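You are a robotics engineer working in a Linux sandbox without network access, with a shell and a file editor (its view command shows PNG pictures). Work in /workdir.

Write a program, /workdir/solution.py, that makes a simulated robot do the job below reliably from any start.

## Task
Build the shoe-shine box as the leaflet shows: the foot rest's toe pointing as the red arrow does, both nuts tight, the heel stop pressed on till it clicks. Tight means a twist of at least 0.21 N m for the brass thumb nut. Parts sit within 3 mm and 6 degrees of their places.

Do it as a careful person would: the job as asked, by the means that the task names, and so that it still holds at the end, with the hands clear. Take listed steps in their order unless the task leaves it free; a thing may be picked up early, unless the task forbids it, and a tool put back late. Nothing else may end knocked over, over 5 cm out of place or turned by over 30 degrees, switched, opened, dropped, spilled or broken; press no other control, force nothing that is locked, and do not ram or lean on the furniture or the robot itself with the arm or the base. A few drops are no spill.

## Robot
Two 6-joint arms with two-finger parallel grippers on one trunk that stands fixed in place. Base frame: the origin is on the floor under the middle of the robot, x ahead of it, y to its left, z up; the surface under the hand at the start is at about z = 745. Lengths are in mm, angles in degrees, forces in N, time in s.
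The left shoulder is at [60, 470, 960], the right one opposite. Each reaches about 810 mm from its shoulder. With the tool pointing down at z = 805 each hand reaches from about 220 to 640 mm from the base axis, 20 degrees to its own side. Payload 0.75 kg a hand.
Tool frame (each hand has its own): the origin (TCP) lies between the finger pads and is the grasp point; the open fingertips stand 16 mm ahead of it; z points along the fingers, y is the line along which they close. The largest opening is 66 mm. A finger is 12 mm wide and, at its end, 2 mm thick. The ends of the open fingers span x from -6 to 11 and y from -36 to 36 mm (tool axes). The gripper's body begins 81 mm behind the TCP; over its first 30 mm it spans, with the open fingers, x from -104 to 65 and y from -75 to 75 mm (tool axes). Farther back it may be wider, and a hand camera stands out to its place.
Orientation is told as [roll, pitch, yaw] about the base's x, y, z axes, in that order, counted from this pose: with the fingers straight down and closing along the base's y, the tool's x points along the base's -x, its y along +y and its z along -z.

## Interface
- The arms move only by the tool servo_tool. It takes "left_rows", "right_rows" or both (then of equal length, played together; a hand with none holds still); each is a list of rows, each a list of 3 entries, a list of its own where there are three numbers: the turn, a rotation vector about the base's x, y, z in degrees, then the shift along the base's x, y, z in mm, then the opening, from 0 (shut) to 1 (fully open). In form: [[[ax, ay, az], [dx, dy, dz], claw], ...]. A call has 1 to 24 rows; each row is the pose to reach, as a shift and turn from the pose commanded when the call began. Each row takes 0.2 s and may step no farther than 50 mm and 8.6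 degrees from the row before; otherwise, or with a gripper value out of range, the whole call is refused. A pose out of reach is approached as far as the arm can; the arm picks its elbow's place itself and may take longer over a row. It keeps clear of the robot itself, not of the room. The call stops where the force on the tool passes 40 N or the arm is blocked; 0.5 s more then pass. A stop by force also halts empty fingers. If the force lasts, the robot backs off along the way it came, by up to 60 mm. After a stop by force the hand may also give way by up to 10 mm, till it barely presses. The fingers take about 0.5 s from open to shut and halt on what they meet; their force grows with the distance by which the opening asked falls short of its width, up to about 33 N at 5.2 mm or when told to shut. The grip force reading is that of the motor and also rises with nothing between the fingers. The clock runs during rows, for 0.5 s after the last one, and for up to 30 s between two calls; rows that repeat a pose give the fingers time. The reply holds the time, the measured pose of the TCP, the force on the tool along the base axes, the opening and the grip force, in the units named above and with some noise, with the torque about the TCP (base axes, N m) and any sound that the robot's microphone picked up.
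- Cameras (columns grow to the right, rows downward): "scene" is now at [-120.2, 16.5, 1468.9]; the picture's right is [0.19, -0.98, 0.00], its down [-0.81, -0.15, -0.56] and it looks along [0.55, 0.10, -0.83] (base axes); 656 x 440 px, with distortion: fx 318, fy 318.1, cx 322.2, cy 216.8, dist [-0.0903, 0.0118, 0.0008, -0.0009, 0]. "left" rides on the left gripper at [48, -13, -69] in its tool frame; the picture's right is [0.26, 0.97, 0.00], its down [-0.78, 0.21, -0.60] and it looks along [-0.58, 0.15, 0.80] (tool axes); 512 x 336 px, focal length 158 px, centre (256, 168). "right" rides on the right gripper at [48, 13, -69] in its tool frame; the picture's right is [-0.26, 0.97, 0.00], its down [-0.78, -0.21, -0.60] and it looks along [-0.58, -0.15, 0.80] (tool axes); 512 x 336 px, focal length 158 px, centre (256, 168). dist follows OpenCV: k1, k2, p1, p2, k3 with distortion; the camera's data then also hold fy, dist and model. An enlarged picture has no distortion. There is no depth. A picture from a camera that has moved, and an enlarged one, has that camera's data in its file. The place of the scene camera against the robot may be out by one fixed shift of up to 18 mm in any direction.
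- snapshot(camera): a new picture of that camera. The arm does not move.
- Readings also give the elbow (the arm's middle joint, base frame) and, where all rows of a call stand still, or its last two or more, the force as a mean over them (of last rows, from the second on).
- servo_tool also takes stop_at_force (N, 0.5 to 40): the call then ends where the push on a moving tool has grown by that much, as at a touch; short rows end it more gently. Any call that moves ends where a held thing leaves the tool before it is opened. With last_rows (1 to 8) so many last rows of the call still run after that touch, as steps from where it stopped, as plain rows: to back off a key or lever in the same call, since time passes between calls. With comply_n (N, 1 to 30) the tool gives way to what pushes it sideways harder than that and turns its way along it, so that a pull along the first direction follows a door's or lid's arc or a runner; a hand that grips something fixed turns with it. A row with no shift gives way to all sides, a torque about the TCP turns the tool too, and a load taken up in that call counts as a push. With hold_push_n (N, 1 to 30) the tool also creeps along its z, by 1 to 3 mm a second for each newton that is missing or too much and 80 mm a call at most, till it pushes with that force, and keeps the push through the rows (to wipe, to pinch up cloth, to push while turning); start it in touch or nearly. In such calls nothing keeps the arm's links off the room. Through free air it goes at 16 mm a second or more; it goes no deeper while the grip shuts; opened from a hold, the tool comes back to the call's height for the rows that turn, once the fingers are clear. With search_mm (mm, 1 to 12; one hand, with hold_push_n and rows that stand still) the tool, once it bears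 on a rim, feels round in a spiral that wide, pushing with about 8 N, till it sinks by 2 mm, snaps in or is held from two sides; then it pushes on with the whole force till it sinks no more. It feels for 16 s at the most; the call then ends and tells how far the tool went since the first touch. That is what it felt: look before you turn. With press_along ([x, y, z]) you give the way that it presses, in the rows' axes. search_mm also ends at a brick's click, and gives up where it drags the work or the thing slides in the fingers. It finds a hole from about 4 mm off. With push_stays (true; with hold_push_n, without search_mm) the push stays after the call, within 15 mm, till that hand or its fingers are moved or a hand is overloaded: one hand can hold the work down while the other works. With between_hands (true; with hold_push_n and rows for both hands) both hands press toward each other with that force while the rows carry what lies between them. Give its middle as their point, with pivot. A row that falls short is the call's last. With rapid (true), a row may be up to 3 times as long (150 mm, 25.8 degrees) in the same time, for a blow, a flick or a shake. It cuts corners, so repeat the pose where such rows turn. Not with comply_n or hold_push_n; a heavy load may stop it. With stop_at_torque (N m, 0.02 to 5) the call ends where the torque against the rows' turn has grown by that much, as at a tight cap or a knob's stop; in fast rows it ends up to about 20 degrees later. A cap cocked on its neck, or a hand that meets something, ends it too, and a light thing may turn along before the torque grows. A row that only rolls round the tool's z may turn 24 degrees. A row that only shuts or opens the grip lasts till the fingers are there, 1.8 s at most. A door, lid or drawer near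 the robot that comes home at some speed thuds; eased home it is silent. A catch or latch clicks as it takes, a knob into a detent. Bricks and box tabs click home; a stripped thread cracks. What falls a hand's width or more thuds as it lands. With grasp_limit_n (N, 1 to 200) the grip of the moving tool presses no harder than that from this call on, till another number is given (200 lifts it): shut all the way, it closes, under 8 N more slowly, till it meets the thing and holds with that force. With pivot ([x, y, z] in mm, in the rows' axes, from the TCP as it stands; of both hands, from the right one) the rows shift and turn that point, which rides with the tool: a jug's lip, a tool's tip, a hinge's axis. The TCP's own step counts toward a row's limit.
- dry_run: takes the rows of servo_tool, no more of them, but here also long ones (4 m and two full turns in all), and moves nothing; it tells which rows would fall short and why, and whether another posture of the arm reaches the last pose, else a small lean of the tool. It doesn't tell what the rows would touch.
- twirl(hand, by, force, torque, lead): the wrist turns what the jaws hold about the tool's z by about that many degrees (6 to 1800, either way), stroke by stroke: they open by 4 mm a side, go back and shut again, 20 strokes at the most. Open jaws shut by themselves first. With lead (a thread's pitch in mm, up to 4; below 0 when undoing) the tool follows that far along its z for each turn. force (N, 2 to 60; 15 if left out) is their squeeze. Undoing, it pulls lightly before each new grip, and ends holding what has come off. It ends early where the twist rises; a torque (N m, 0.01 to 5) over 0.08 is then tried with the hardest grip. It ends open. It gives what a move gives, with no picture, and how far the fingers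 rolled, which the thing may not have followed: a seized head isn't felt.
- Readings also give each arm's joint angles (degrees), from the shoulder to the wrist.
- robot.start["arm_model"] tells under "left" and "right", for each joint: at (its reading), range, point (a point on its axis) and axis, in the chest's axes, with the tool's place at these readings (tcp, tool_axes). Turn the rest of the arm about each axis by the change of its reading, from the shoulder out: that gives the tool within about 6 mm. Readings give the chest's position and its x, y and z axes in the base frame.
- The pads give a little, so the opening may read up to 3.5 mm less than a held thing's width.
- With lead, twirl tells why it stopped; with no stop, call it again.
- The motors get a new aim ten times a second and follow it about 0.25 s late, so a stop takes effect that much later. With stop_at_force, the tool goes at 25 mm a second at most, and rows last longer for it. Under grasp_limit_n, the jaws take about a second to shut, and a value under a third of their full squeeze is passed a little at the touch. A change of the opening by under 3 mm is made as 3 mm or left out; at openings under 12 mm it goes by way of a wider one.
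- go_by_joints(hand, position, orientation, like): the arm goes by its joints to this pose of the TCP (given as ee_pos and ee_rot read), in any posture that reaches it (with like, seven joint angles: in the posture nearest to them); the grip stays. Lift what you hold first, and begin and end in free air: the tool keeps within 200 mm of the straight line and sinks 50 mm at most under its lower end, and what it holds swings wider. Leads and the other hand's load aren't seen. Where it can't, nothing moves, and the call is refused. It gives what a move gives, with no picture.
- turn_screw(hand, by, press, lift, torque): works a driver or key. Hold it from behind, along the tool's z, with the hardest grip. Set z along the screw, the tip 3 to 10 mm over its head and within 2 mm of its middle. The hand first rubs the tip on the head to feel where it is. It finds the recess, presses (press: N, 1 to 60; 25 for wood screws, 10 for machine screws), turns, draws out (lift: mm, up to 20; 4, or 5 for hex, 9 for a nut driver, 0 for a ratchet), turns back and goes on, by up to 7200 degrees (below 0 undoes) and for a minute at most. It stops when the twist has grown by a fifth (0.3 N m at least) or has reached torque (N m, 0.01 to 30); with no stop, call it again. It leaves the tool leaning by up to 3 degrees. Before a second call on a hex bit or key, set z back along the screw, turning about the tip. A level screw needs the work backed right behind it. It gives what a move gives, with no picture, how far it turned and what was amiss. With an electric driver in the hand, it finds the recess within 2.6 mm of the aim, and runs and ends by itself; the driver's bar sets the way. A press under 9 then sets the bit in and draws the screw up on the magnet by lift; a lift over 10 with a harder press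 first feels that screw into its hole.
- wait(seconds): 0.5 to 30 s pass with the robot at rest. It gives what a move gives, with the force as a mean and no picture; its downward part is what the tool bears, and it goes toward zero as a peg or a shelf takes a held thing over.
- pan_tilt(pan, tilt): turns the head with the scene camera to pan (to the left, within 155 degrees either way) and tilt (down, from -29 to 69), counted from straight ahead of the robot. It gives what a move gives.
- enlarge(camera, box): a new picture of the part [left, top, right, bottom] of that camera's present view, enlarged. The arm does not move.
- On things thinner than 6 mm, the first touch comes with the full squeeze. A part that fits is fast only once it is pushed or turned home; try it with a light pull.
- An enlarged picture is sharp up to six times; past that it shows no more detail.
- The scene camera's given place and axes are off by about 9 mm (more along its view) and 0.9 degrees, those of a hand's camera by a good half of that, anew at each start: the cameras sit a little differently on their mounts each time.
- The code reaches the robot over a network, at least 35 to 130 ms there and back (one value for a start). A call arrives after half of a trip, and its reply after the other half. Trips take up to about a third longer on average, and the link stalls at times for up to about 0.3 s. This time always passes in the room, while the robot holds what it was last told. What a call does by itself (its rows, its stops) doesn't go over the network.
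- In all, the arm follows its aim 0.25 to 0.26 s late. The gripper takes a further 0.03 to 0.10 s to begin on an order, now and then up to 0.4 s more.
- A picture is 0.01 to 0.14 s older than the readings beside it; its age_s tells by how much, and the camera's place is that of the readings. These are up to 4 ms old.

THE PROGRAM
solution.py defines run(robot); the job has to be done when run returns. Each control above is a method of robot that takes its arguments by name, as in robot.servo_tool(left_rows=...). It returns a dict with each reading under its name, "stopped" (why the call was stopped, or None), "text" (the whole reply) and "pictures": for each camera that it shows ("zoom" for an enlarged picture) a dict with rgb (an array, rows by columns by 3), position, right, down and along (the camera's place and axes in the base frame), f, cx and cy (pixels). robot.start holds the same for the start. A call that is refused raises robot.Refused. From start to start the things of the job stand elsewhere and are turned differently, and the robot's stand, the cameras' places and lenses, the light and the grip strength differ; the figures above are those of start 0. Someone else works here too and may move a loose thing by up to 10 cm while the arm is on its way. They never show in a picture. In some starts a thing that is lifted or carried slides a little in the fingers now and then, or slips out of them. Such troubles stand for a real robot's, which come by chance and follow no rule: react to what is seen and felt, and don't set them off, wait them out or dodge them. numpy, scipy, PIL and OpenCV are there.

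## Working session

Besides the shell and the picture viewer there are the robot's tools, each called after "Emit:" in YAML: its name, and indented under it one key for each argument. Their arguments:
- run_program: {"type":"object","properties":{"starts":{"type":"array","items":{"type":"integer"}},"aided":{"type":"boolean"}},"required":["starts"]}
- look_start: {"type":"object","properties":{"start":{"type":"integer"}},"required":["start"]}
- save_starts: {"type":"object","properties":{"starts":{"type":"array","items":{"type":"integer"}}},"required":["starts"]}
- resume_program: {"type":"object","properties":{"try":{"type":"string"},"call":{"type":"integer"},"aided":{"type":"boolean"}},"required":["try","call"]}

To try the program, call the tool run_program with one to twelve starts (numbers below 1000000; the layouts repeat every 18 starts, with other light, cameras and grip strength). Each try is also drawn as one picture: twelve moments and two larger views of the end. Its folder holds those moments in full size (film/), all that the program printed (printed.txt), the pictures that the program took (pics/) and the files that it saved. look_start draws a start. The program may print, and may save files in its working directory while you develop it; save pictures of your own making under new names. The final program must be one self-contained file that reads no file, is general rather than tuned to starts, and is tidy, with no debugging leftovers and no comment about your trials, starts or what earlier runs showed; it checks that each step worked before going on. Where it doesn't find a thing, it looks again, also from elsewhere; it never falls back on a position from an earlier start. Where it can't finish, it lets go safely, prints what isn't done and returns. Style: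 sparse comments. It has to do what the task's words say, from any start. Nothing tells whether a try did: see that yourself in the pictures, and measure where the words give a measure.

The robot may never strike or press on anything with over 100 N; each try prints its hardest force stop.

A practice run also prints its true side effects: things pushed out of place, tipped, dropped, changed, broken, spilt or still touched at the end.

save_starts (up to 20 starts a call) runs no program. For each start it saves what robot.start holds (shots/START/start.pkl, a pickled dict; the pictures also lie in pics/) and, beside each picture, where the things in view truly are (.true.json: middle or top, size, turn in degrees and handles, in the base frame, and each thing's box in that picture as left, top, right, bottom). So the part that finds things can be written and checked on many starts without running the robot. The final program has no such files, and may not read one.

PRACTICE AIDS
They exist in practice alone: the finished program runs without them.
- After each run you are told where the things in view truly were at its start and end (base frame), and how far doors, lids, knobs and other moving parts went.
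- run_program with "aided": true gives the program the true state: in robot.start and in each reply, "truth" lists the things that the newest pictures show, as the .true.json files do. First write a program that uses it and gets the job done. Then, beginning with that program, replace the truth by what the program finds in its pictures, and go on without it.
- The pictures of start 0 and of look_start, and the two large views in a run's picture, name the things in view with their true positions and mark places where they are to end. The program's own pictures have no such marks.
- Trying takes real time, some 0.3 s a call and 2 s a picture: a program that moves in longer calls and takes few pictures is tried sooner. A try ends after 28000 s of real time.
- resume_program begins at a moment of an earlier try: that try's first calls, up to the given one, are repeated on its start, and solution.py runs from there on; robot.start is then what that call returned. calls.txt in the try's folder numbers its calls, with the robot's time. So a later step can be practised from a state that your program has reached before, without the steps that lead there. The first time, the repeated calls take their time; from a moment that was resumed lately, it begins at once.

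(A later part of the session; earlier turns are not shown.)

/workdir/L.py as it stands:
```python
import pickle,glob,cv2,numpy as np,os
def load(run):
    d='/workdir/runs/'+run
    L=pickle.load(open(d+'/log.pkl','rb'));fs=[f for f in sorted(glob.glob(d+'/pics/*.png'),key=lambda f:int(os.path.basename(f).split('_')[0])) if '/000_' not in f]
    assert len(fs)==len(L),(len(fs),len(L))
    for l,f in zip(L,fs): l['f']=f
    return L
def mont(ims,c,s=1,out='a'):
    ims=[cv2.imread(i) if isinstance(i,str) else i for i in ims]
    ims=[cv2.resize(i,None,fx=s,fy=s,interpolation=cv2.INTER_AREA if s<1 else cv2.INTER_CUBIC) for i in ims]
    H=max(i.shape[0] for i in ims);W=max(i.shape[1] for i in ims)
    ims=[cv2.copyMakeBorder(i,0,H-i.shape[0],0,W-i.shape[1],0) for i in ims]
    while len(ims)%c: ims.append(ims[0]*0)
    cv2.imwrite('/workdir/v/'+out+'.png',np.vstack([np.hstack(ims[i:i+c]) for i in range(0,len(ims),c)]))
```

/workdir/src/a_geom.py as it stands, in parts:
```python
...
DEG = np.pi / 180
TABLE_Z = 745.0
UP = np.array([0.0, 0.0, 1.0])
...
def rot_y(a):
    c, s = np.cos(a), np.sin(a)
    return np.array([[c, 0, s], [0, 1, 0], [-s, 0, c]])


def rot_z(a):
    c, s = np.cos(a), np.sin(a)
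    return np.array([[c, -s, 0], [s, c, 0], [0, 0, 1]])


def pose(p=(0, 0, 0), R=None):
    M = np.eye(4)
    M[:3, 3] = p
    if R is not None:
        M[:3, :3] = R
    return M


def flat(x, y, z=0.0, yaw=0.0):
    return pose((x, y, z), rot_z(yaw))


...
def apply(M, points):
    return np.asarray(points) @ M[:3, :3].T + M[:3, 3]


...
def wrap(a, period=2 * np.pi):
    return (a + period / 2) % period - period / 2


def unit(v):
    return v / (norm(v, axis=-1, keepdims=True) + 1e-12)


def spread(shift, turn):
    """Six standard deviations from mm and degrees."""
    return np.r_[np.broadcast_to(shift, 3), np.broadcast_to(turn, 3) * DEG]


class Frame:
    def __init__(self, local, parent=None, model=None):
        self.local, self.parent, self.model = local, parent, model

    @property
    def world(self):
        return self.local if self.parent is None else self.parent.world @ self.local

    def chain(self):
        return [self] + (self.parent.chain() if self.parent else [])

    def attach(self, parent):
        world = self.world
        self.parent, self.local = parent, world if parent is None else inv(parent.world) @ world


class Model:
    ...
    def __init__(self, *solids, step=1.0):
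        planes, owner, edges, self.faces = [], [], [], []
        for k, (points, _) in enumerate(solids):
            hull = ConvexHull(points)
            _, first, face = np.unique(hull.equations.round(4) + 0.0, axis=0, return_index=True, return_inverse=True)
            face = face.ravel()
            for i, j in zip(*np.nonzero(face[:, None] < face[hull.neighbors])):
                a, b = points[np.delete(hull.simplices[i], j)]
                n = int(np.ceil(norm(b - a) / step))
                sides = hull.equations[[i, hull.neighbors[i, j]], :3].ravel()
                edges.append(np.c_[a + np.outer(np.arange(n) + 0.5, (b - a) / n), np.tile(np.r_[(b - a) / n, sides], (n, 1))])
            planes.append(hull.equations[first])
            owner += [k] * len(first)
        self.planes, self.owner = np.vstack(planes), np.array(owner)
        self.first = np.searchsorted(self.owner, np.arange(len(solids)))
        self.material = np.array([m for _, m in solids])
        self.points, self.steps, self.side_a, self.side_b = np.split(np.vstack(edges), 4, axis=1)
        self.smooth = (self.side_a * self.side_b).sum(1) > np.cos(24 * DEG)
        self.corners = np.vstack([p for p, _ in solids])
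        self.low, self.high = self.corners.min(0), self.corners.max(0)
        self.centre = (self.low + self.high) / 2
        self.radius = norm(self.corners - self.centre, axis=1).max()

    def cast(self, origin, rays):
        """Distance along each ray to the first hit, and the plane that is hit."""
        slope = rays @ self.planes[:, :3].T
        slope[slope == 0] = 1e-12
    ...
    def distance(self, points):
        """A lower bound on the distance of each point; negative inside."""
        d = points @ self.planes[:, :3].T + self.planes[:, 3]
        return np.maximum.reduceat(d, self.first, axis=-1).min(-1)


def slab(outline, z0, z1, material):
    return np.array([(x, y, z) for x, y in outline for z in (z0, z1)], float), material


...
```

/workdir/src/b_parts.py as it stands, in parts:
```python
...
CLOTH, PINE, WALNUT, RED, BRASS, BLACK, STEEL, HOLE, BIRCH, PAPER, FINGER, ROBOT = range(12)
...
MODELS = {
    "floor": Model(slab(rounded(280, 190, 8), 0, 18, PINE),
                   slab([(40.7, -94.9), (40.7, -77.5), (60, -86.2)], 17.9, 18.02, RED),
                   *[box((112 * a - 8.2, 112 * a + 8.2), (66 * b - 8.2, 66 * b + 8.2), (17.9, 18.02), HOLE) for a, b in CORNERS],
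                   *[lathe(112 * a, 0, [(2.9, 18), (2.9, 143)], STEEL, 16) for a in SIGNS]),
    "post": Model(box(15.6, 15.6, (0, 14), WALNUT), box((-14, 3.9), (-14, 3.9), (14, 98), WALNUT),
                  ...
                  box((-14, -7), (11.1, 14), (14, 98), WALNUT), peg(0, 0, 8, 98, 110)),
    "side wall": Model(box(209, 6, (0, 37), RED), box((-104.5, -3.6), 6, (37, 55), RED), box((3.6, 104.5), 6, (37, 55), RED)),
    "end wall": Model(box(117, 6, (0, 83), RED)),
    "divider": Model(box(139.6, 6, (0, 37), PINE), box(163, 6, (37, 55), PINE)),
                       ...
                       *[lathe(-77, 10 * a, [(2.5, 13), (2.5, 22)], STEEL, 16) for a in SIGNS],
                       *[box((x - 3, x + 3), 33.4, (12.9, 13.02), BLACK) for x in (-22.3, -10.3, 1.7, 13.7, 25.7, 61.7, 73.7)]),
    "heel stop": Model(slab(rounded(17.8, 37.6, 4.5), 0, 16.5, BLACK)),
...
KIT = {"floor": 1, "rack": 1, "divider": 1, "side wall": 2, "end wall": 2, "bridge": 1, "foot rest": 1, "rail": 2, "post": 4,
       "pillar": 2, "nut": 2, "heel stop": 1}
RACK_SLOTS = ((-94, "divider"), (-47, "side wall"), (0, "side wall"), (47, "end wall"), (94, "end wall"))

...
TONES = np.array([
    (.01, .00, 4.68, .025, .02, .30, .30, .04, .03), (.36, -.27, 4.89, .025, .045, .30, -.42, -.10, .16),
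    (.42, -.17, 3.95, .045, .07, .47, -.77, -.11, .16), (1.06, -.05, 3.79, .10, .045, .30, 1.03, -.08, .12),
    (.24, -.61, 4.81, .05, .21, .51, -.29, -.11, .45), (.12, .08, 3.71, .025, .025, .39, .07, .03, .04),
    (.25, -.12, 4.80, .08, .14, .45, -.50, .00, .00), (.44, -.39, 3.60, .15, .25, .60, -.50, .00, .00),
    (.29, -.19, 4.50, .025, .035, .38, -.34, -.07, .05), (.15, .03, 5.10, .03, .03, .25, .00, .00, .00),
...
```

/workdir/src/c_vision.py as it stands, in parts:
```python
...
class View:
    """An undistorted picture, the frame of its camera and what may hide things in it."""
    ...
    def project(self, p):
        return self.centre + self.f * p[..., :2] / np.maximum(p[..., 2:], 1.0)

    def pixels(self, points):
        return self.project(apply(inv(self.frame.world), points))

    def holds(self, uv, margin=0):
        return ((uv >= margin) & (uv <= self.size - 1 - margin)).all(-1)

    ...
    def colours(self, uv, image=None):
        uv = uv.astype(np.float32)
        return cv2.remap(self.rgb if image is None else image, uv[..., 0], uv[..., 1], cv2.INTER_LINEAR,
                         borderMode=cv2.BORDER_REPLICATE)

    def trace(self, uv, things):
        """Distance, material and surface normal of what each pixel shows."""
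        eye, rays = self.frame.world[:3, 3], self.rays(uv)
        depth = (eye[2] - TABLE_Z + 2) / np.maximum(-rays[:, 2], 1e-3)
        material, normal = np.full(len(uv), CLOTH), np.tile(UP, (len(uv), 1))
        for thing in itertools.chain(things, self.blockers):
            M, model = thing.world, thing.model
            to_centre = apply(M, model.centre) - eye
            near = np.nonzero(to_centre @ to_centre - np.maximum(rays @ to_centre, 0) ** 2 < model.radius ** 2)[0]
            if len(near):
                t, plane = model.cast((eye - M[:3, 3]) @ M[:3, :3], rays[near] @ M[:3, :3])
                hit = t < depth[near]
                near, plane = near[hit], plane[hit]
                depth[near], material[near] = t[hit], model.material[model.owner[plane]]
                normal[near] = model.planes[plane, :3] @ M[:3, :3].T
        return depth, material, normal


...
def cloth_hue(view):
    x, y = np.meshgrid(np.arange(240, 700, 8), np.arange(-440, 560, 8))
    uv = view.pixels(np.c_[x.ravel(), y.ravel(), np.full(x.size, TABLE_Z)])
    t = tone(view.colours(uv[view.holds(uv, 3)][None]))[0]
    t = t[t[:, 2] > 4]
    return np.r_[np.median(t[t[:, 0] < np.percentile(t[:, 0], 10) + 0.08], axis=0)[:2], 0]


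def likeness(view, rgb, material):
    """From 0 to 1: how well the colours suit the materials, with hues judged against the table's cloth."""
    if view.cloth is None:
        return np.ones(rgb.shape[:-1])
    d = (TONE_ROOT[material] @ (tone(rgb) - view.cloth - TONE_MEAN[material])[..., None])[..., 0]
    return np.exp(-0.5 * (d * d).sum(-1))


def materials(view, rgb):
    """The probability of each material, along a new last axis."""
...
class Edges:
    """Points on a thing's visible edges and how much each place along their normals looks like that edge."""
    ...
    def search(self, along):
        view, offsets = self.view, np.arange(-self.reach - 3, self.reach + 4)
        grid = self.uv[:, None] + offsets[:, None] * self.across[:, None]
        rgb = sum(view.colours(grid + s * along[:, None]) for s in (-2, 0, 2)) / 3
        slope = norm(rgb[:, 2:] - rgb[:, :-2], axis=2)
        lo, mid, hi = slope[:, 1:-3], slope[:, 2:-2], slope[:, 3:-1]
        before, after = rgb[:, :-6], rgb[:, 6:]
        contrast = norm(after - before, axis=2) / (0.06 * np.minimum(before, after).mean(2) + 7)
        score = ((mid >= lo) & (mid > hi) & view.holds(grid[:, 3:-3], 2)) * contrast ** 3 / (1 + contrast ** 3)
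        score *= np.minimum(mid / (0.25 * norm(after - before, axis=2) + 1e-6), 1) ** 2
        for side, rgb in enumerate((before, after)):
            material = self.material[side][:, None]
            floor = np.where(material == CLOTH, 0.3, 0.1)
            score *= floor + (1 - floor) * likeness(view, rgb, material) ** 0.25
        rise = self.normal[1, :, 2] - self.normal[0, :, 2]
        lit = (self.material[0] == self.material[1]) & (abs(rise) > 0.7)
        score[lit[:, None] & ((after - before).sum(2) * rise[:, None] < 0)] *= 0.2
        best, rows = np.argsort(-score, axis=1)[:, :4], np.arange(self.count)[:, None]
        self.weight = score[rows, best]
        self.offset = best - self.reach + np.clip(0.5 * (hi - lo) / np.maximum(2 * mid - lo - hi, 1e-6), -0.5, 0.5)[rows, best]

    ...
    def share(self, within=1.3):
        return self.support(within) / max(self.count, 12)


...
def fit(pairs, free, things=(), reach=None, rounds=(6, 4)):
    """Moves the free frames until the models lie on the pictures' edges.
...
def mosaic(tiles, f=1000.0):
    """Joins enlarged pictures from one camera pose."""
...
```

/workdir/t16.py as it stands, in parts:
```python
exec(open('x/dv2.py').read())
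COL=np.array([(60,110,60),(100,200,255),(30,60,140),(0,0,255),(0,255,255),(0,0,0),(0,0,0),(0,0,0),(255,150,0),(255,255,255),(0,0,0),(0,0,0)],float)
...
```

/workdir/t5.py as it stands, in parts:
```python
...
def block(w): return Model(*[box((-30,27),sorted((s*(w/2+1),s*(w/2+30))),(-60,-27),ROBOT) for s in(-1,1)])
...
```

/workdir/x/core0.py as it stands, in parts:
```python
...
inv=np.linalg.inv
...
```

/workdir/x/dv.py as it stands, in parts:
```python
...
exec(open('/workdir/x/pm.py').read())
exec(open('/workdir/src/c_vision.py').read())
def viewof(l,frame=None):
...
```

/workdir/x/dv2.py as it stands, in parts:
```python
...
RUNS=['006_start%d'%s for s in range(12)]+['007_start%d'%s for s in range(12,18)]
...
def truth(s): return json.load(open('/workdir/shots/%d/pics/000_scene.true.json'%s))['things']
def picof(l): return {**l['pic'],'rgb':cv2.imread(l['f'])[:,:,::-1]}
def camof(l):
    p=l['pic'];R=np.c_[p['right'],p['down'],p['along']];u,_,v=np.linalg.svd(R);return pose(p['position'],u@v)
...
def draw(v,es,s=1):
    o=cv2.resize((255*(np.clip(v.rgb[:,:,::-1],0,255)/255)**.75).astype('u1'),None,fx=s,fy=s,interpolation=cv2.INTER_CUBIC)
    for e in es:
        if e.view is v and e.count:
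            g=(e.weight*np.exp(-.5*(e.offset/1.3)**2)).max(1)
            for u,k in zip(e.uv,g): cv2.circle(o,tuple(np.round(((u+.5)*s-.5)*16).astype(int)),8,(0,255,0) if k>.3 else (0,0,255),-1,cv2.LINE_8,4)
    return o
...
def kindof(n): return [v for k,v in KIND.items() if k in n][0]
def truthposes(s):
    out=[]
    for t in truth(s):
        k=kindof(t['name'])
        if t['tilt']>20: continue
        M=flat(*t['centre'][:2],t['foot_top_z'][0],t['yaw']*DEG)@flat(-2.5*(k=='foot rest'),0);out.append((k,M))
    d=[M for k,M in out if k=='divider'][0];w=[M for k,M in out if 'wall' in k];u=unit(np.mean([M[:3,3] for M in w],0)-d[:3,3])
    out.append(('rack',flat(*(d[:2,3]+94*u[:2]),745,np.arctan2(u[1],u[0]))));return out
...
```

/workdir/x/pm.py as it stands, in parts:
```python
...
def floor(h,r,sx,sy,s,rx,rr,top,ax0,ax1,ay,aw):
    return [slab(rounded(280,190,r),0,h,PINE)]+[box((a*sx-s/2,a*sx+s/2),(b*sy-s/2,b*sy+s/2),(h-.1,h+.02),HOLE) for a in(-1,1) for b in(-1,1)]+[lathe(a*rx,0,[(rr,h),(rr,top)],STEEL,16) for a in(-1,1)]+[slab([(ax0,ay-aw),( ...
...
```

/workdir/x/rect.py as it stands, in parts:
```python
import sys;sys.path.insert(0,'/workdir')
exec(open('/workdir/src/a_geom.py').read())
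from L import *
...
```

View /workdir/v/a.png

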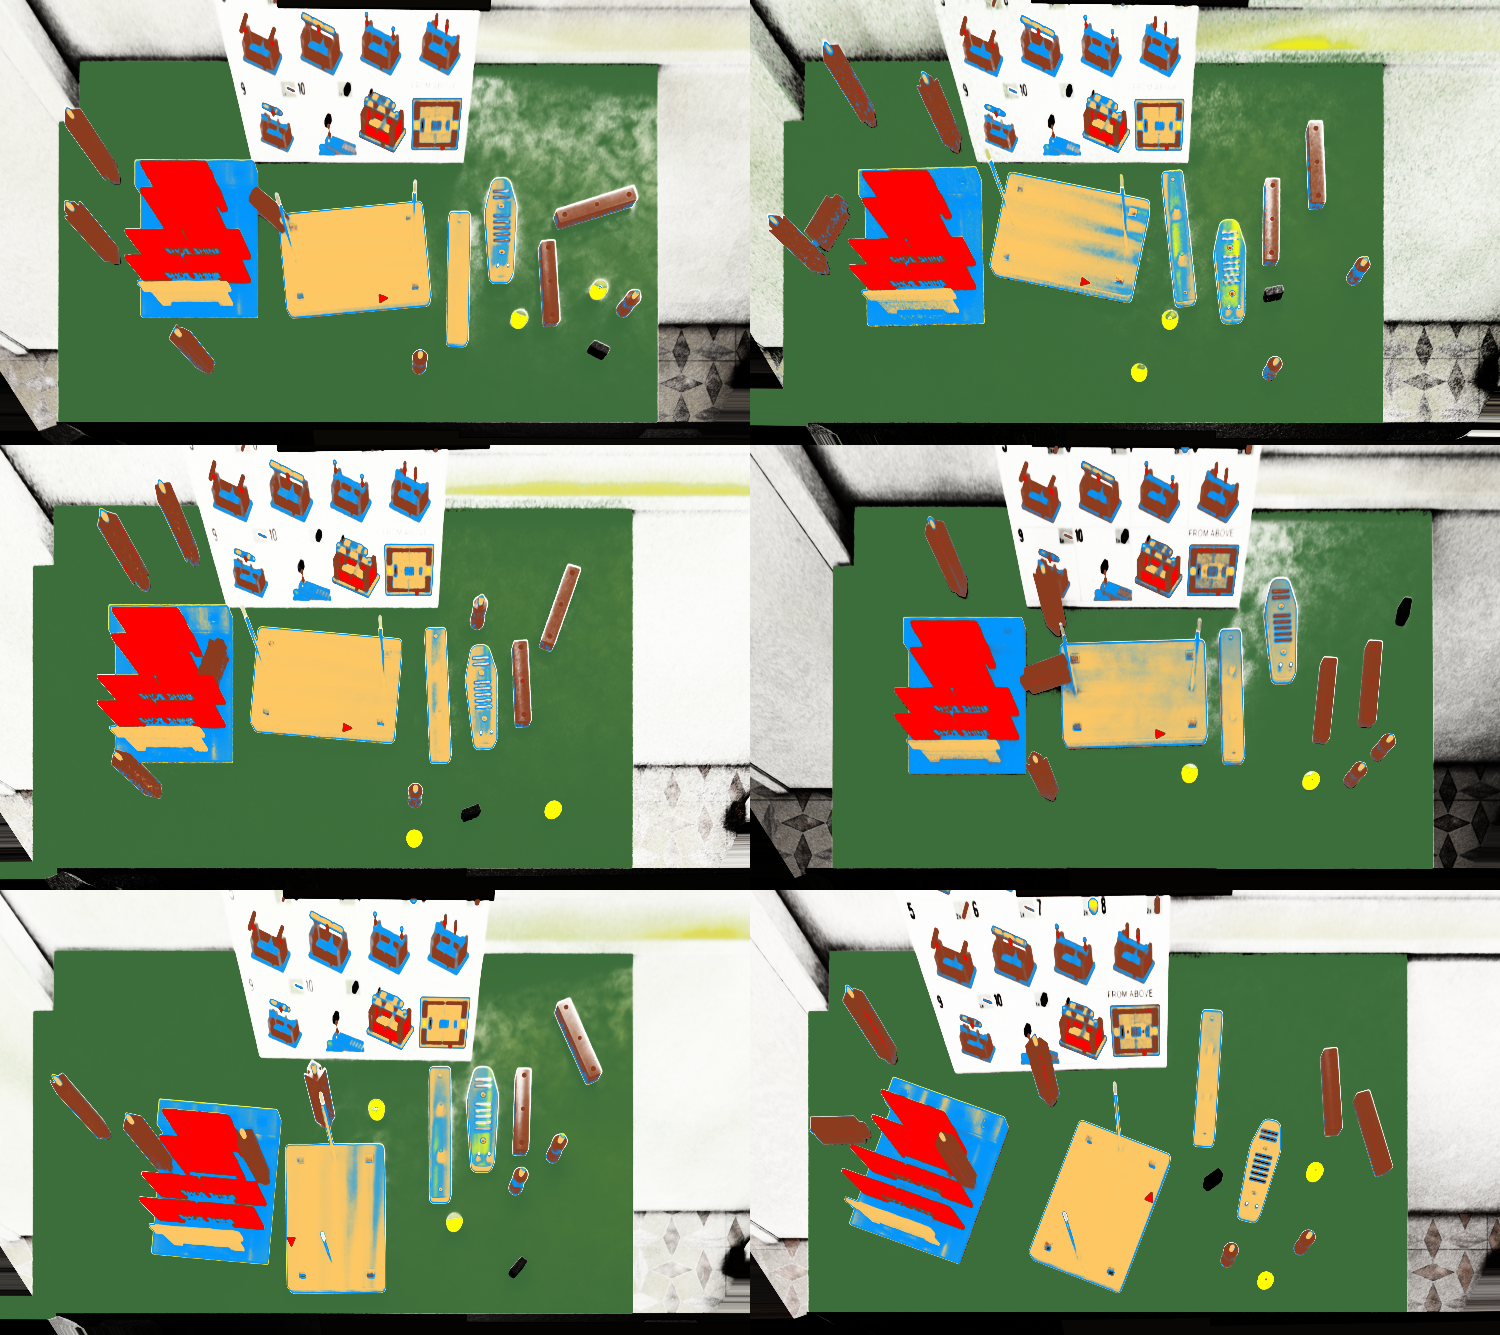

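```bash
cd /workdir; export OMP_NUM_THREADS=1 OPENBLAS_NUM_THREADS=1
python3 - <<'E'
p='src/a_geom.py';s=open(p).read()
s=s.replace('''class Frame:
    def __init__(self, local, parent=None, model=None):
        self.local, self.parent, self.model = local, parent, model
''','''class Frame:
    def __init__(self, local, parent=None, model=None, kind=None):
        self.local, self.parent, self.kind = local, parent, kind
        self.model = MODELS[kind] if kind else model
''')
s=s.replace('''        self.radius = norm(self.corners - self.centre, axis=1).max()
''','''        self.radius = norm(self.corners - self.centre, axis=1).max()
        cloud = np.vstack([self.corners, self.points])
        self.cloud = cloud[np.unique((cloud // 5).astype(int), axis=0, return_index=True)[1]]
        self.body = solids[0][0] if len(solids[0][0]) and np.ptp(solids[0][0], axis=0).max() > 260 else self.corners
''')
s=s.replace('''def slab(outline''','''def gap(a, A, b, B, enough=30.0):
    """Distance between two models at poses A and B, where it is under `enough`."""
    M, least = inv(A) @ B, enough
    if norm(apply(M, b.centre) - a.centre) < a.radius + b.radius + enough:
        for solid, other in ((a, b), (b, a)):
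            p = apply(M, other.cloud)
            p = p[((p > solid.low - enough) & (p < solid.high + enough)).all(1)]
            least = min(least, solid.distance(p).min()) if len(p) else least
            M = inv(M)
    return least


def slab(outline''')
open(p,'w').write(s)
p='src/b_parts.py';s=open(p).read()
s=s.replace('''RACK_SLOTS''','''HALF_TURNS = [flat(0, 0), flat(0, 0, 0, np.pi)]
QUARTER_TURNS = [flat(0, 0, 0, k * np.pi / 2) for k in range(4)]
ROUND = ("nut", "pillar")
RESTS = {"post": [rot_y(a * DEG) for a in (0, 90, 76, 104)], "pillar": [rot_y(0), rot_y(np.pi / 2)]}
RACK_SLOTS''',1)
open(p,'w').write(s)
E
cat > src/d_find.py <<'E'


# ---------------------------------------------------------------- finding things on the table

LOOKS_LIKE = np.eye(len(TONES), dtype=np.float32)
for _material, _seen_as, _weight in ((PINE, BIRCH, 0.8), (PINE, BRASS, 0.4), (WALNUT, BIRCH, 0.4), (WALNUT, PAPER, 0.25),
                                     (BIRCH, PINE, 0.5), (BIRCH, WALNUT, 0.4), (STEEL, slice(1, None), 0.7), (HOLE, slice(1, None), 0.7)):
    LOOKS_LIKE[_material, _seen_as] = _weight


def family(thing, things):
    return [thing] + [t for t in things if t is not thing and thing in t.chain()]


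def rest_on(kind, R, x, y, ground=TABLE_Z):
    """The pose with this turn whose middle is over (x, y) and whose lowest point is on the ground."""
    model = MODELS[kind]
    centre = R @ model.centre
    return pose((x - centre[0], y - centre[1], ground - (model.corners @ R[2]).min()), R)


def loose(thing, shift, turn, lift=0.2, tilt=0.1):
    """Covariance, in the thing's own axes, of a pose that is mostly free along the table."""
    R, c = thing.world[:3, :3].T, thing.model.centre
    J = np.block([[R, np.cross(np.eye(3), c) @ R], [np.zeros((3, 3)), R]])
    return J @ np.diag(spread((shift, shift, lift), (tilt, tilt, turn)) ** 2) @ J.T


def colour_share(view, thing, things):
    """How well the colours suit the thing where it should show, and how much of it shows."""
    corners = view.pixels(apply(thing.world, thing.model.corners))
    uv = np.random.default_rng(0).uniform(corners.min(0), corners.max(0), (400, 2))
    depth, material, _ = view.trace(uv, [thing], False)
    own = material != CLOTH
    shown = own & view.holds(uv) & (view.trace(uv, [t for t in things if t is not thing])[0] > depth)
    if shown.sum() < 5:
        return 0.0, 0.0
    odds = materials(view, view.colours(uv[shown][None]))[0]
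    return (odds * LOOKS_LIKE[material[shown]]).sum(1).mean(), shown.sum() / own.sum()


def confidence(view, thing, things, edges=None):
    edges = edges or Edges(view, thing, things, 4)
    return np.sqrt(edges.share() * colour_share(view, thing, things)[0])


class Survey:
    """A view laid flat on the table's plane, searched by colour and outline."""

    CELL, LOW, HIGH = 2.5, np.array([150, -760]), np.array([1100, 860])

    def __init__(self, view, table=None):
        self.view, self.eye = view, view.frame.world[:3, 3]
        x, y = np.meshgrid(*[np.arange(a, b, self.CELL) for a, b in zip(self.LOW, self.HIGH)], indexing="ij")
        p = apply(inv(view.frame.world), np.stack([x, y, np.full_like(x, TABLE_Z)], -1))
        uv = view.project(p)
        self.seen = view.holds(uv) & (p[..., 2] > 20)
        self.odds = np.zeros((*x.shape, len(TONES)), np.float32)
        self.odds[self.seen] = materials(view, view.colours(uv)[self.seen])
        self.table = self.outline_of(CLOTH, 3) if table is None else table
        self.seen &= ~self.cover([b for b in view.blockers])

    def outline_of(self, material, size, within=1):
        mask = cv2.morphologyEx(((self.odds[..., material] > 0.7) * within).astype(np.uint8), cv2.MORPH_OPEN, np.ones((size, size)))
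        contour = max(cv2.findContours(mask, cv2.RETR_EXTERNAL, cv2.CHAIN_APPROX_SIMPLE)[0], key=cv2.contourArea)
        return (cv2.convexHull(contour)[:, 0, ::-1] * self.CELL + self.LOW).astype(np.float32)

    def cells(self, points):
        scale = (self.eye[2] - TABLE_Z) / np.maximum(self.eye[2] - points[..., 2:], 10)
        return (self.eye[:2] + (points[..., :2] - self.eye[:2]) * scale - self.LOW) / self.CELL

    def above(self, cell, z):
        return self.eye[:2] + (cell * self.CELL + self.LOW - self.eye[:2]) * (self.eye[2] - z) / (self.eye[2] - TABLE_Z)

    def fill(self, outlines):
        mask = np.zeros(self.seen.shape, np.uint8)
        for cells in outlines:
            cv2.fillConvexPoly(mask, cv2.convexHull(np.clip(cells[:, ::-1], -9e3, 9e3).round().astype(np.int32)), 1)
        return mask > 0

    def cover(self, things):
        return self.fill(self.cells(apply(t.world, p)) for t in things for p in t.model.solids)

    def leaflet(self):
        inside = cv2.erode(self.fill([(self.table - self.LOW) / self.CELL]).astype(np.uint8), np.ones((21, 21)))
        inside = inside * (cv2.blur(self.odds[..., CLOTH], (5, 5)) < 0.03)
        hull = self.outline_of(PAPER, 2, inside)
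        sides = np.roll(hull, -1, 0) - hull
        k = np.argmax(abs(sides[:, 1]) * (hull[:, 0] < hull[:, 0].min() + 90))
        yaw = wrap(np.arctan2(-sides[k, 0], sides[k, 1]), np.pi)
        local = (hull - hull[k]) @ rot_z(yaw)[:2, :2]
        front = local[local[:, 0] < 25, 1]
        return flat(*hull[k], TABLE_Z, yaw) @ flat(0, (front.min() + front.max()) / 2)

    def candidates(self, thing, things, count):
        """The likeliest (turn, cell) of the thing among what the other things leave unexplained."""
        kin = family(thing, things)
        others = [t for t in things if t not in kin]
        like = LOOKS_LIKE[[t.model.material[0] for t in kin]].max(0)
        evidence = self.odds @ like
        taken = self.cover([t for t in others if like[t.model.material[0]] > 0.35])
        tall = self.cover([t for t in others if t.kind not in ("rack", "floor", "leaflet")]) | ~self.seen
        evidence[self.cover([t for t in others if t.kind == "leaflet"])] *= 0.6
        foreign = np.where(taken & ~tall, self.odds[..., thing.model.material[0]] * (thing.model.material[0] not in (PINE, BIRCH)), evidence)
        inner, outer = np.where(tall, 0.3, foreign), np.where(tall, 0.1, foreign)
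        stride = 1 + int(thing.model.radius // 45)
        seeds = cv2.blur(outer, (5, 5)) * self.fill([(self.table - self.LOW) / self.CELL])
        seeds = np.argwhere(seeds[::stride, ::stride] > 0.25) * stride
        tiles, found = seeds // 40, []
        for tile in np.unique(tiles, axis=0):
            cells = seeds[(tiles == tile).all(1)]
            for rest in RESTS.get(thing.kind, [np.eye(3)]):
                upright = rest[2, 2] > 0.99
                body = (thing.model.body - thing.model.centre) @ rest.T
                height = TABLE_Z - body[:, 2].min()
                centre = np.r_[self.above(cells.mean(0), height), height]
                period = np.pi / 2 if upright and thing.kind == "post" else np.pi
                steps = 1 if upright and thing.kind in ROUND else int(period * norm(body[:, :2], axis=1).max() / 9) + 2
                for yaw in np.arange(steps) * period / steps:
                    at = cells[:, None] + self.template(self.cells(centre + body @ rot_z(yaw).T) - cells.mean(0))
                    at = np.ravel_multi_index((at[..., 0], at[..., 1]), inner.shape, mode="clip")
                    score = inner.flat[at[:, :56]].mean(1) - 0.7 * outer.flat[at[:, 56:]].mean(1)
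                    found += [(score[k], rot_z(yaw) @ rest, cells[k], upright) for k in np.argsort(-score)[:2]]
        chosen = []
        for score, R, cell, upright in sorted(found, key=lambda f: -f[0]):
            if score < 0.15 or len(chosen) == count:
                break
            if not any(norm(cell - c) * self.CELL < 14 + 0.1 * thing.model.radius and np.trace(R @ S.T) > (-2 if thing.kind in ROUND + ("post",) else 2.7)
                       and abs(R[2, 2] - S[2, 2]) < 0.1 for S, c in chosen):
                chosen.append((R, cell))
        return chosen

    def template(self, cells):
        """56 cells inside an outline and 28 just outside."""
        hull = cv2.convexHull(cells.astype(np.float32))[:, 0]
        hull = np.vstack([hull, hull[:1]])
        arc = np.r_[0, np.cumsum(norm(np.diff(hull, axis=0), axis=1))]
        ring = np.stack([np.interp(np.arange(28) * arc[-1] / 28, arc, c) for c in hull.T], 1)
        out = unit((np.roll(ring, -1, 0) - np.roll(ring, 1, 0))[:, ::-1] * [1, -1]) * 4.5 / self.CELL
        return np.vstack([ring - 0.8 * out, (ring + ring.mean(0)) / 2, ring + out]).round().astype(int)

    def find(self, thing, things, count=5):
        """Puts the thing where it fits the view best; returns the confidence."""
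        view, kin, before = self.view, family(thing, things), thing.local
        others = [t for t in things if t not in kin]
        everything, best = others + kin, (0.0, before)
        reach = int(11 * view.f / (self.eye[2] - TABLE_Z))
        for R, cell in self.candidates(thing, things, count):
            for M in self.variants(thing, R, cell, others):
                thing.local = M
                leaning = 0.1 < abs(R[2, 2]) < 0.9
                free = loose(thing, 5, 6 if thing.model.radius > 70 else 14, *((3, 5) if leaning else ()))
                edges, _ = fit([(view, t) for t in kin], {thing: free}, everything, reach, (4,))
                score = np.mean([confidence(view, e.thing, everything, e) for e in edges])
                score *= colour_share(view, thing, others)[1] ** 0.3 * (0.93 if leaning else 1)
                if score > best[0] and all(gap(thing.model, thing.world, t.model, t.world, 0) > -4.5 for t in others):
                    best = score, thing.local
            if best[0] > 0.8:
                break
        thing.local = best[1]
        self.choose_turn(thing, everything)
        return best[0]

    def variants(self, thing, R, cell, others):
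        height = rest_on(thing.kind, R, 0, 0)[2, 3] + R[2] @ thing.model.centre
        for rise in (0, 6, 18, 21):
            x, y = self.above(cell, height + rise)
            if abs(ground_at(x, y, others) - TABLE_Z - rise) < 2 or rise == 0 and ground_at(x, y, others) < TABLE_Z + 7:
                both = thing.kind in ("rack", "foot rest") or R[2, 2] < 0.9
                for turn in HALF_TURNS[:1 + both]:
                    yield rest_on(thing.kind, turn[:3, :3] @ R, x, y, TABLE_Z + rise)

    def choose_turn(self, thing, things):
        if thing.kind == "floor":
            spots = [apply(thing.world @ M, (47, -86.2, 18)) for M in HALF_TURNS]
            red = materials(self.view, self.view.colours(self.view.pixels(spots)[None]))[0, :, RED]
            thing.local = thing.local @ HALF_TURNS[np.argmax(red)]


def ground_at(x, y, things):
    """The height of the table, or of the floor or rack, under a point."""
    tops = [TABLE_Z]
    for thing in things:
        if thing.kind in ("rack", "floor"):
            eye = apply(inv(thing.world), (x, y, TABLE_Z + 30))
            tops.append(TABLE_Z + 30 - thing.model.cast(eye, -UP[None])[0][0])
    return max(tops)
E
python3 - <<'E'
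p='/workdir/src/a_geom.py';s=open(p).read()
s=s.replace("self.corners = np.vstack([p for p, _ in solids])","self.solids = [p for p, _ in solids]\n        self.corners = np.vstack(self.solids)")
s=s.replace("self.body = solids[0][0] if len(solids[0][0]) and np.ptp(solids[0][0], axis=0).max() > 260 else self.corners","self.body = self.solids[0] if self.radius > 160 else self.corners[ConvexHull(self.corners).vertices]")
open(p,'w').write(s)
p='/workdir/src/c_vision.py';s=open(p).read()
s=s.replace("def trace(self, uv, things):","def trace(self, uv, things, blocked=True):").replace("itertools.chain(things, self.blockers)","itertools.chain(things, self.blockers if blocked else ())")
open(p,'w').write(s)
E
cat > t17.py <<'E'
exec(open('x/dv2.py').read())
def survey(s):
    L=[l for l in load(RUNS[s]) if l['tag']=='tile'];cam=Frame(camof(L[0]));v=View(mosaic([picof(l) for l in L]),cam);v.cloth=cloth_hue(v)
    t0=time.time();S=Survey(v);floor=Frame(np.eye(4),kind='floor')
    R,c=S.candidates(floor,[],1)[0];floor.local=rest_on('floor',R,*S.above(c,763))
    S.choose_turn(floor,[])
    es,_=fit([(v,floor)],{cam:spread((9,9,14),.7),floor:loose(floor,6,4)},[],25,(8,5,4))
    S=Survey(v);S.choose_turn(floor,[]);lf=Frame(S.leaflet(),kind='leaflet');T=[floor,lf];sc=[es[0].share(),0]
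    for k,n in KIT.items():
        if k in('floor','divider','side wall','end wall'): continue
        for i in range(n):
            t=Frame(np.eye(4),kind=k);ch=[Frame(flat(x,0,6,np.pi/2),t,kind=kk) for x,kk in RACK_SLOTS] if k=='rack' else []
            c=S.find(t,T+ch);T+=[t]+ch;sc+=[c]*(1+len(ch))
        if k in('rack','rail'):
            fr={cam:spread(3,.3),**{t:loose(t,2,1) for t in T if t.parent is None and t is not lf}}
            fit([(v,t) for t in T if t is not lf],fr,T,None,(6,4));S=Survey(v,S.table)
    return v,T,sc,time.time()-t0
ims=[]
for s in map(int,sys.argv[1:]):
    v,T,sc,dt=survey(s);tr=[(kindof(t['name']),np.array(t['centre'])) for t in truth(s)]
    f=[t for t in truthposes(s) if t[0]=='floor'][0][1];G=f@inv(T[0].world)
    out=[]
    for t,c in zip(T,sc):
        d=[norm(apply(G@t.world,t.model.centre)-p) for k,p in tr if k==t.kind]
        if t.parent is None and t.kind!='leaflet': out.append('%s %.2f'%(t.kind[:3],c)+(' !%d'%min(d) if d and min(d)>5 else ''))
    print(s,'%.0fs'%dt,*out)
    ims.append(draw(v,[Edges(v,t,T,4) for t in T])[:, 150:1650])
mont(ims,1 if len(ims)<3 else 2,1 if len(ims)<3 else .63)
E
python3 t17.py 0 1 3 7 12 16
```

```text
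0 10s flo 0.19 rac 0.60 bri 0.65 !38 foo 0.47 !37 rai 0.75 !38 rai 0.68 !39 pos 0.73 !35 pos 0.62 !35 pos 0.61 !37 pos 0.50 !35 pil 0.72 !38 pil 0.72 !39 nut 0.73 nut 0.71 hee 0.78
1 8s flo 0.16 rac 0.54 bri 0.58 !56 foo 0.39 !54 rai 0.61 !53 rai 0.55 !50 pos 0.66 !67 pos 0.58 !71 pos 0.46 !69 pos 0.40 !60 pil 0.68 !59 pil 0.57 !49 nut 0.58 nut 0.52 hee 0.56
3 10s flo 0.09 rac 0.20 bri 0.47 !37 foo 0.27 !35 rai 0.49 !34 rai 0.46 !886 pos 0.48 !50 pos 0.46 !44 pos 0.44 !51 pos 0.42 !660 pil 0.54 !32 pil 0.54 !35 nut 0.57 nut 0.56 hee 0.43
7 9s flo 0.16 rac 0.56 bri 0.63 !58 foo 0.46 !56 rai 0.59 !56 rai 0.54 !54 pos 0.62 !62 pos 0.59 !65 pos 0.52 !59 pos 0.49 !63 pil 0.59 !58 pil 0.57 !56 nut 0.65 nut 0.55 hee 0.61
12 10s flo 0.10 rac 0.45 bri 0.47 !56 foo 0.34 !52 rai 0.74 !51 rai 0.68 !49 pos 0.55 !65 pos 0.47 !71 pos 0.37 !62 pos 0.49 !54 pil 0.69 !48 pil 0.64 !50 nut 0.62 nut 0.53 hee 0.72
16 14s flo 0.34 rac 0.46 bri 0.69 foo 0.57 rai 0.74 rai 0.71 pos 0.62 pos 0.59 pos 0.57 pos 0.45 !35 pil 0.68 pil 0.65 nut 0.72 nut 0.70 hee 0.81
```

```bash
cd /workdir; export OMP_NUM_THREADS=1 OPENBLAS_NUM_THREADS=1
sed -i "s/floor.local=rest_on('floor',R,\*S.above(c,763))/floor.local=next(S.variants(floor,R,c,[]))/" t17.py; python3 t17.py 0 1 3 7 12 16
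```

```text
0 16s flo 0.62 rac 0.61 bri 0.64 foo 0.47 rai 0.75 !5 rai 0.68 !6 pos 0.72 !5 pos 0.62 pos 0.61 pos 0.49 !5 pil 0.73 !5 pil 0.72 !5 nut 0.73 nut 0.70 hee 0.77
1 14s flo 0.54 rac 0.58 bri 0.56 foo 0.39 rai 0.61 !5 rai 0.55 !5 pos 0.67 pos 0.61 pos 0.49 pos 0.31 !5 pil 0.68 pil 0.55 !5 nut 0.58 nut 0.51 hee 0.57
3 15s flo 0.42 rac 0.53 bri 0.45 foo 0.28 rai 0.49 rai 0.46 pos 0.51 pos 0.50 !6 pos 0.46 pos 0.43 !8 pil 0.53 pil 0.53 nut 0.58 nut 0.56 hee 0.44
7 14s flo 0.52 rac 0.56 bri 0.62 foo 0.45 rai 0.59 !5 rai 0.54 !5 pos 0.62 pos 0.59 pos 0.53 pos 0.55 pil 0.58 pil 0.58 !5 nut 0.66 nut 0.55 hee 0.61
12 9s flo 0.35 rac 0.50 bri 0.47 foo 0.35 rai 0.74 rai 0.68 pos 0.55 pos 0.46 pos 0.39 pos 0.47 pil 0.69 pil 0.63 nut 0.61 nut 0.55 hee 0.71
16 14s flo 0.51 rac 0.24 bri 0.69 foo 0.60 rai 0.75 rai 0.72 pos 0.61 pos 0.57 pos 0.48 pos 0.58 pil 0.69 pil 0.65 nut 0.72 nut 0.71 hee 0.81
```

View /workdir/v/a.png

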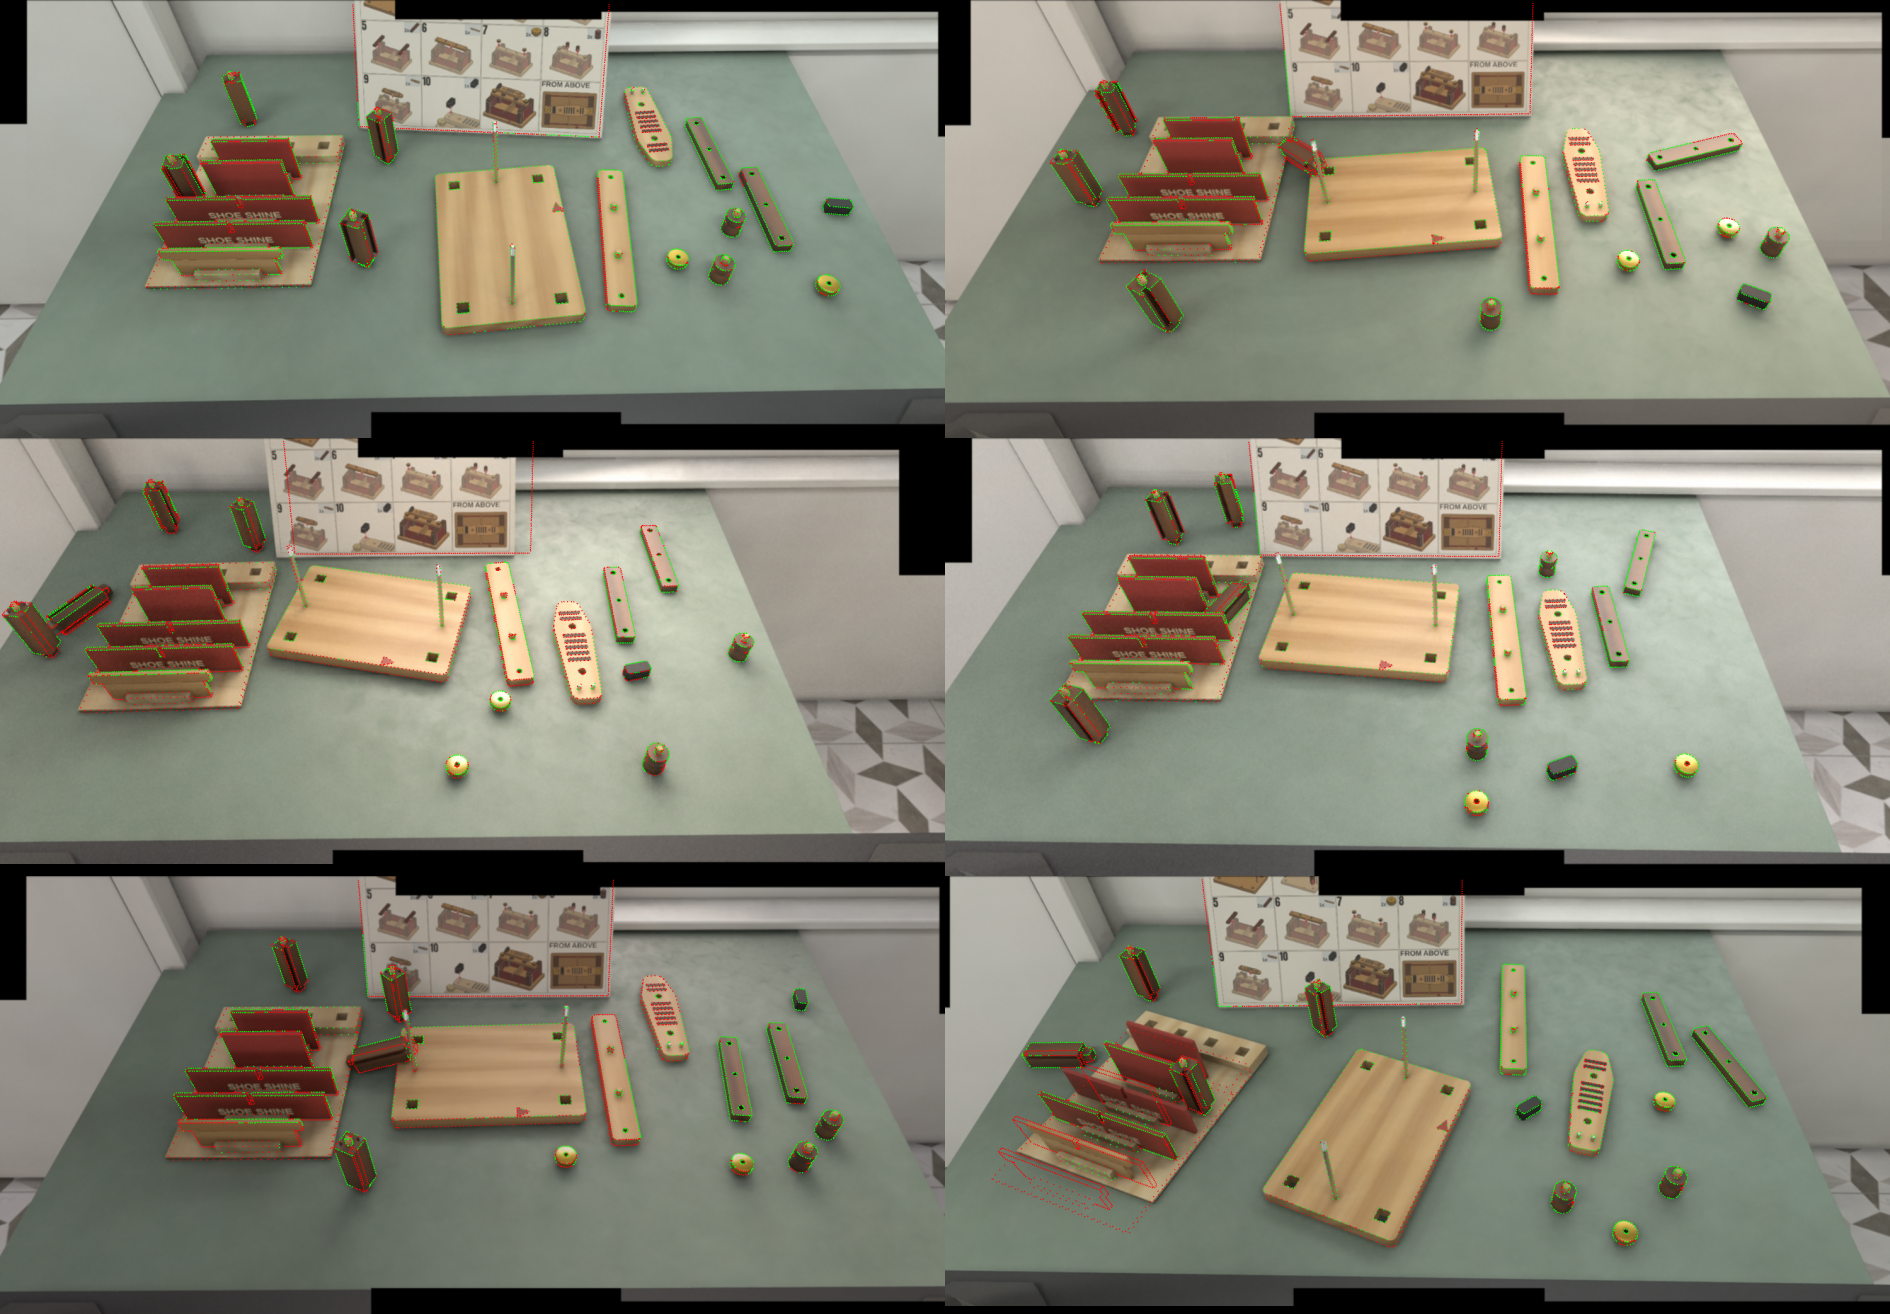

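```bash
cd /workdir; export OMP_NUM_THREADS=1 OPENBLAS_NUM_THREADS=1
python3 - <<'E'
p='/workdir/src/c_vision.py';s=open(p).read()
s=s.replace("    return np.exp(-0.5 * (d * d).sum(-1))\n","    return 1 / (1 + ((d * d).sum(-1) / 16) ** 2)\n").replace("likeness(view, rgb, material) ** 0.25","likeness(view, rgb, material)")
open(p,'w').write(s)
p='/workdir/src/b_parts.py';s=open(p).read()
s=s.replace("33.4, (12.9, 13.02), BLACK)","33.4, (12.9, 13.02), STEEL)").replace("17.9, 18.02, RED)","17.9, 18.02, STEEL)")
open(p,'w').write(s)
p='/workdir/src/d_find.py';s=open(p).read()
s=s.replace('''        tiles, found = seeds // 40, []
''','''        shape = np.vstack([apply(inv(thing.world) @ t.world, t.model.body) for t in kin]) - thing.model.centre
        tiles, found = seeds // 40, []
''').replace("body = (thing.model.body - thing.model.centre) @ rest.T","body = shape @ rest.T")
s=s.replace('''period = np.pi / 2 if upright and thing.kind == "post" else np.pi''','''period = np.pi * {"post": 0.5, "rack": 2}.get(upright and thing.kind, 1)''')
s=s.replace('''                both = thing.kind in ("rack", "foot rest") or R[2, 2] < 0.9
                for turn in HALF_TURNS[:1 + both]:
                    yield rest_on(thing.kind, turn[:3, :3] @ R, x, y, TABLE_Z + rise)
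''','''                for turn in HALF_TURNS[:1 + (thing.kind == "foot rest" or R[2, 2] < 0.9)]:
                    for slip in (0, -47, 47) if thing.kind == "rack" else (0,):
                        yield rest_on(thing.kind, turn[:3, :3] @ R, x, y, TABLE_Z + rise) @ flat(slip, 0)
''').replace("if best[0] > 0.8:","if best[0] > 0.7:")
s=s.replace("for R, cell in self.candidates(thing, things, count):","for R, cell in self.candidates(thing, things, count if thing.model.radius < 120 else 2):")
open(p,'w').write(s)
E
sed -i "s/T=\[floor,lf\]/fit([(v,lf)],{lf:loose(lf,12,1.5)},[],30,(6,));T=[floor,lf]/; s/min(d)>5/min(d)>8/" t17.py
python3 t17.py 0 1 2 3 4 5 6 7 8 & sleep 1; sed "s/else .63)/else .63,'b')/" t17.py > t18.py; python3 t18.py 9 10 11 12 13 14 15 16 17; wait
```

```text
0 13s flo 0.85 rac 0.75 bri 0.75 foo 0.86 rai 0.92 rai 0.93 pos 0.74 pos 0.82 pos 0.75 pos 0.57 !69 pil 0.86 pil 0.86 nut 0.91 nut 0.89 hee 0.93
1 13s flo 0.79 rac 0.72 bri 0.72 foo 0.82 rai 0.84 rai 0.78 pos 0.83 pos 0.70 pos 0.68 pos 0.00 !895 pil 0.83 pil 0.77 nut 0.80 nut 0.72 hee 0.80
2 12s flo 0.83 rac 0.73 bri 0.82 foo 0.88 rai 0.85 rai 0.78 pos 0.74 pos 0.74 !56 pos 0.62 !57 pos 0.59 pil 0.82 pil 0.82 nut 0.88 nut 0.87 hee 0.86
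3 9s flo 0.70 rac 0.71 bri 0.68 foo 0.59 rai 0.72 rai 0.68 pos 0.67 pos 0.64 pos 0.61 !8 pos 0.65 pil 0.73 pil 0.72 nut 0.77 nut 0.75 hee 0.68
4 8s flo 0.79 rac 0.69 bri 0.80 foo 0.86 rai 0.90 rai 0.86 pos 0.72 pos 0.73 pos 0.75 pos 0.69 pil 0.72 !9 pil 0.82 nut 0.80 nut 0.87 hee 0.86
5 10s flo 0.25 rac 0.66 bri 0.87 !36 foo 0.86 !39 rai 0.88 !40 rai 0.90 !32 pos 0.73 !37 pos 0.75 !30 pos 0.85 !33 pos 0.56 !57 pil 0.76 !50 pil 0.83 !35 nut 0.86 nut 0.85 hee 0.87
6 9s flo 0.86 rac 0.74 bri 0.83 foo 0.92 rai 0.94 rai 0.93 pos 0.80 pos 0.75 pos 0.75 pos 0.67 pil 0.85 pil 0.89 nut 0.86 nut 0.86 hee 0.90
7 11s flo 0.82 rac 0.72 bri 0.56 !59 foo 0.85 rai 0.81 rai 0.77 pos 0.75 pos 0.79 pos 0.68 pos 0.66 pil 0.76 pil 0.76 nut 0.77 nut 0.88 hee 0.83
8 8s flo 0.75 rac 0.74 bri 0.81 foo 0.85 rai 0.88 rai 0.86 pos 0.72 !57 pos 0.72 !52 pos 0.62 pos 0.55 pil 0.74 pil 0.77 nut 0.84 nut 0.84 hee 0.82
9 12s flo 0.81 rac 0.72 bri 0.82 foo 0.86 rai 0.87 rai 0.83 pos 0.72 !52 pos 0.79 pos 0.59 pos 0.53 !30 pil 0.81 pil 0.70 !11 nut 0.87 nut 0.89 hee 0.87
10 14s flo 0.84 rac 0.75 bri 0.72 foo 0.92 rai 0.94 rai 0.93 pos 0.81 pos 0.75 pos 0.66 pos 0.66 !37 pil 0.75 !8 pil 0.86 nut 0.78 nut 0.86 hee 0.91
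11 10s flo 0.78 rac 0.71 bri 0.71 foo 0.87 rai 0.92 rai 0.91 pos 0.72 pos 0.71 pos 0.80 pos 0.77 pil 0.83 pil 0.82 nut 0.89 nut 0.81 hee 0.91
12 13s flo 0.66 rac 0.70 bri 0.67 foo 0.75 rai 0.93 rai 0.91 pos 0.70 pos 0.68 pos 0.52 pos 0.63 pil 0.71 !11 pil 0.82 nut 0.83 nut 0.77 hee 0.91
13 16s flo 0.75 rac 0.71 bri 0.78 foo 0.61 rai 0.70 rai 0.49 !876 pos 0.71 !10 pos 0.70 pos 0.68 pos 0.60 !381 pil 0.74 pil 0.72 nut 0.85 nut 0.80 hee 0.75
14 13s flo 0.84 rac 0.74 bri 0.83 foo 0.87 rai 0.90 rai 0.90 pos 0.78 pos 0.69 pos 0.61 pos 0.59 pil 0.84 pil 0.73 !10 nut 0.81 nut 0.88 hee 0.92
15 12s flo 0.79 rac 0.77 bri 0.50 !18 foo 0.87 rai 0.91 rai 0.90 pos 0.78 pos 0.70 pos 0.75 pos 0.71 !68 pil 0.73 !10 pil 0.83 nut 0.86 nut 0.88 hee 0.91
16 13s flo 0.77 rac 0.24 bri 0.88 foo 0.88 rai 0.94 rai 0.91 pos 0.73 pos 0.72 pos 0.73 pos 0.32 !489 pil 0.85 pil 0.38 !541 nut 0.88 nut 0.89 hee 0.93
17 8s flo 0.81 rac 0.30 bri 0.78 foo 0.88 rai 0.88 rai 0.85 pos 0.74 !51 pos 0.64 pos 0.59 pos 0.72 pil 0.81 pil 0.79 nut 0.81 nut 0.80 hee 0.82
```

```bash
cd /workdir; export OMP_NUM_THREADS=1 OPENBLAS_NUM_THREADS=1
python3 t17.py 2 5 7 13 16 17 >/dev/null
```

```text
(no output)
```

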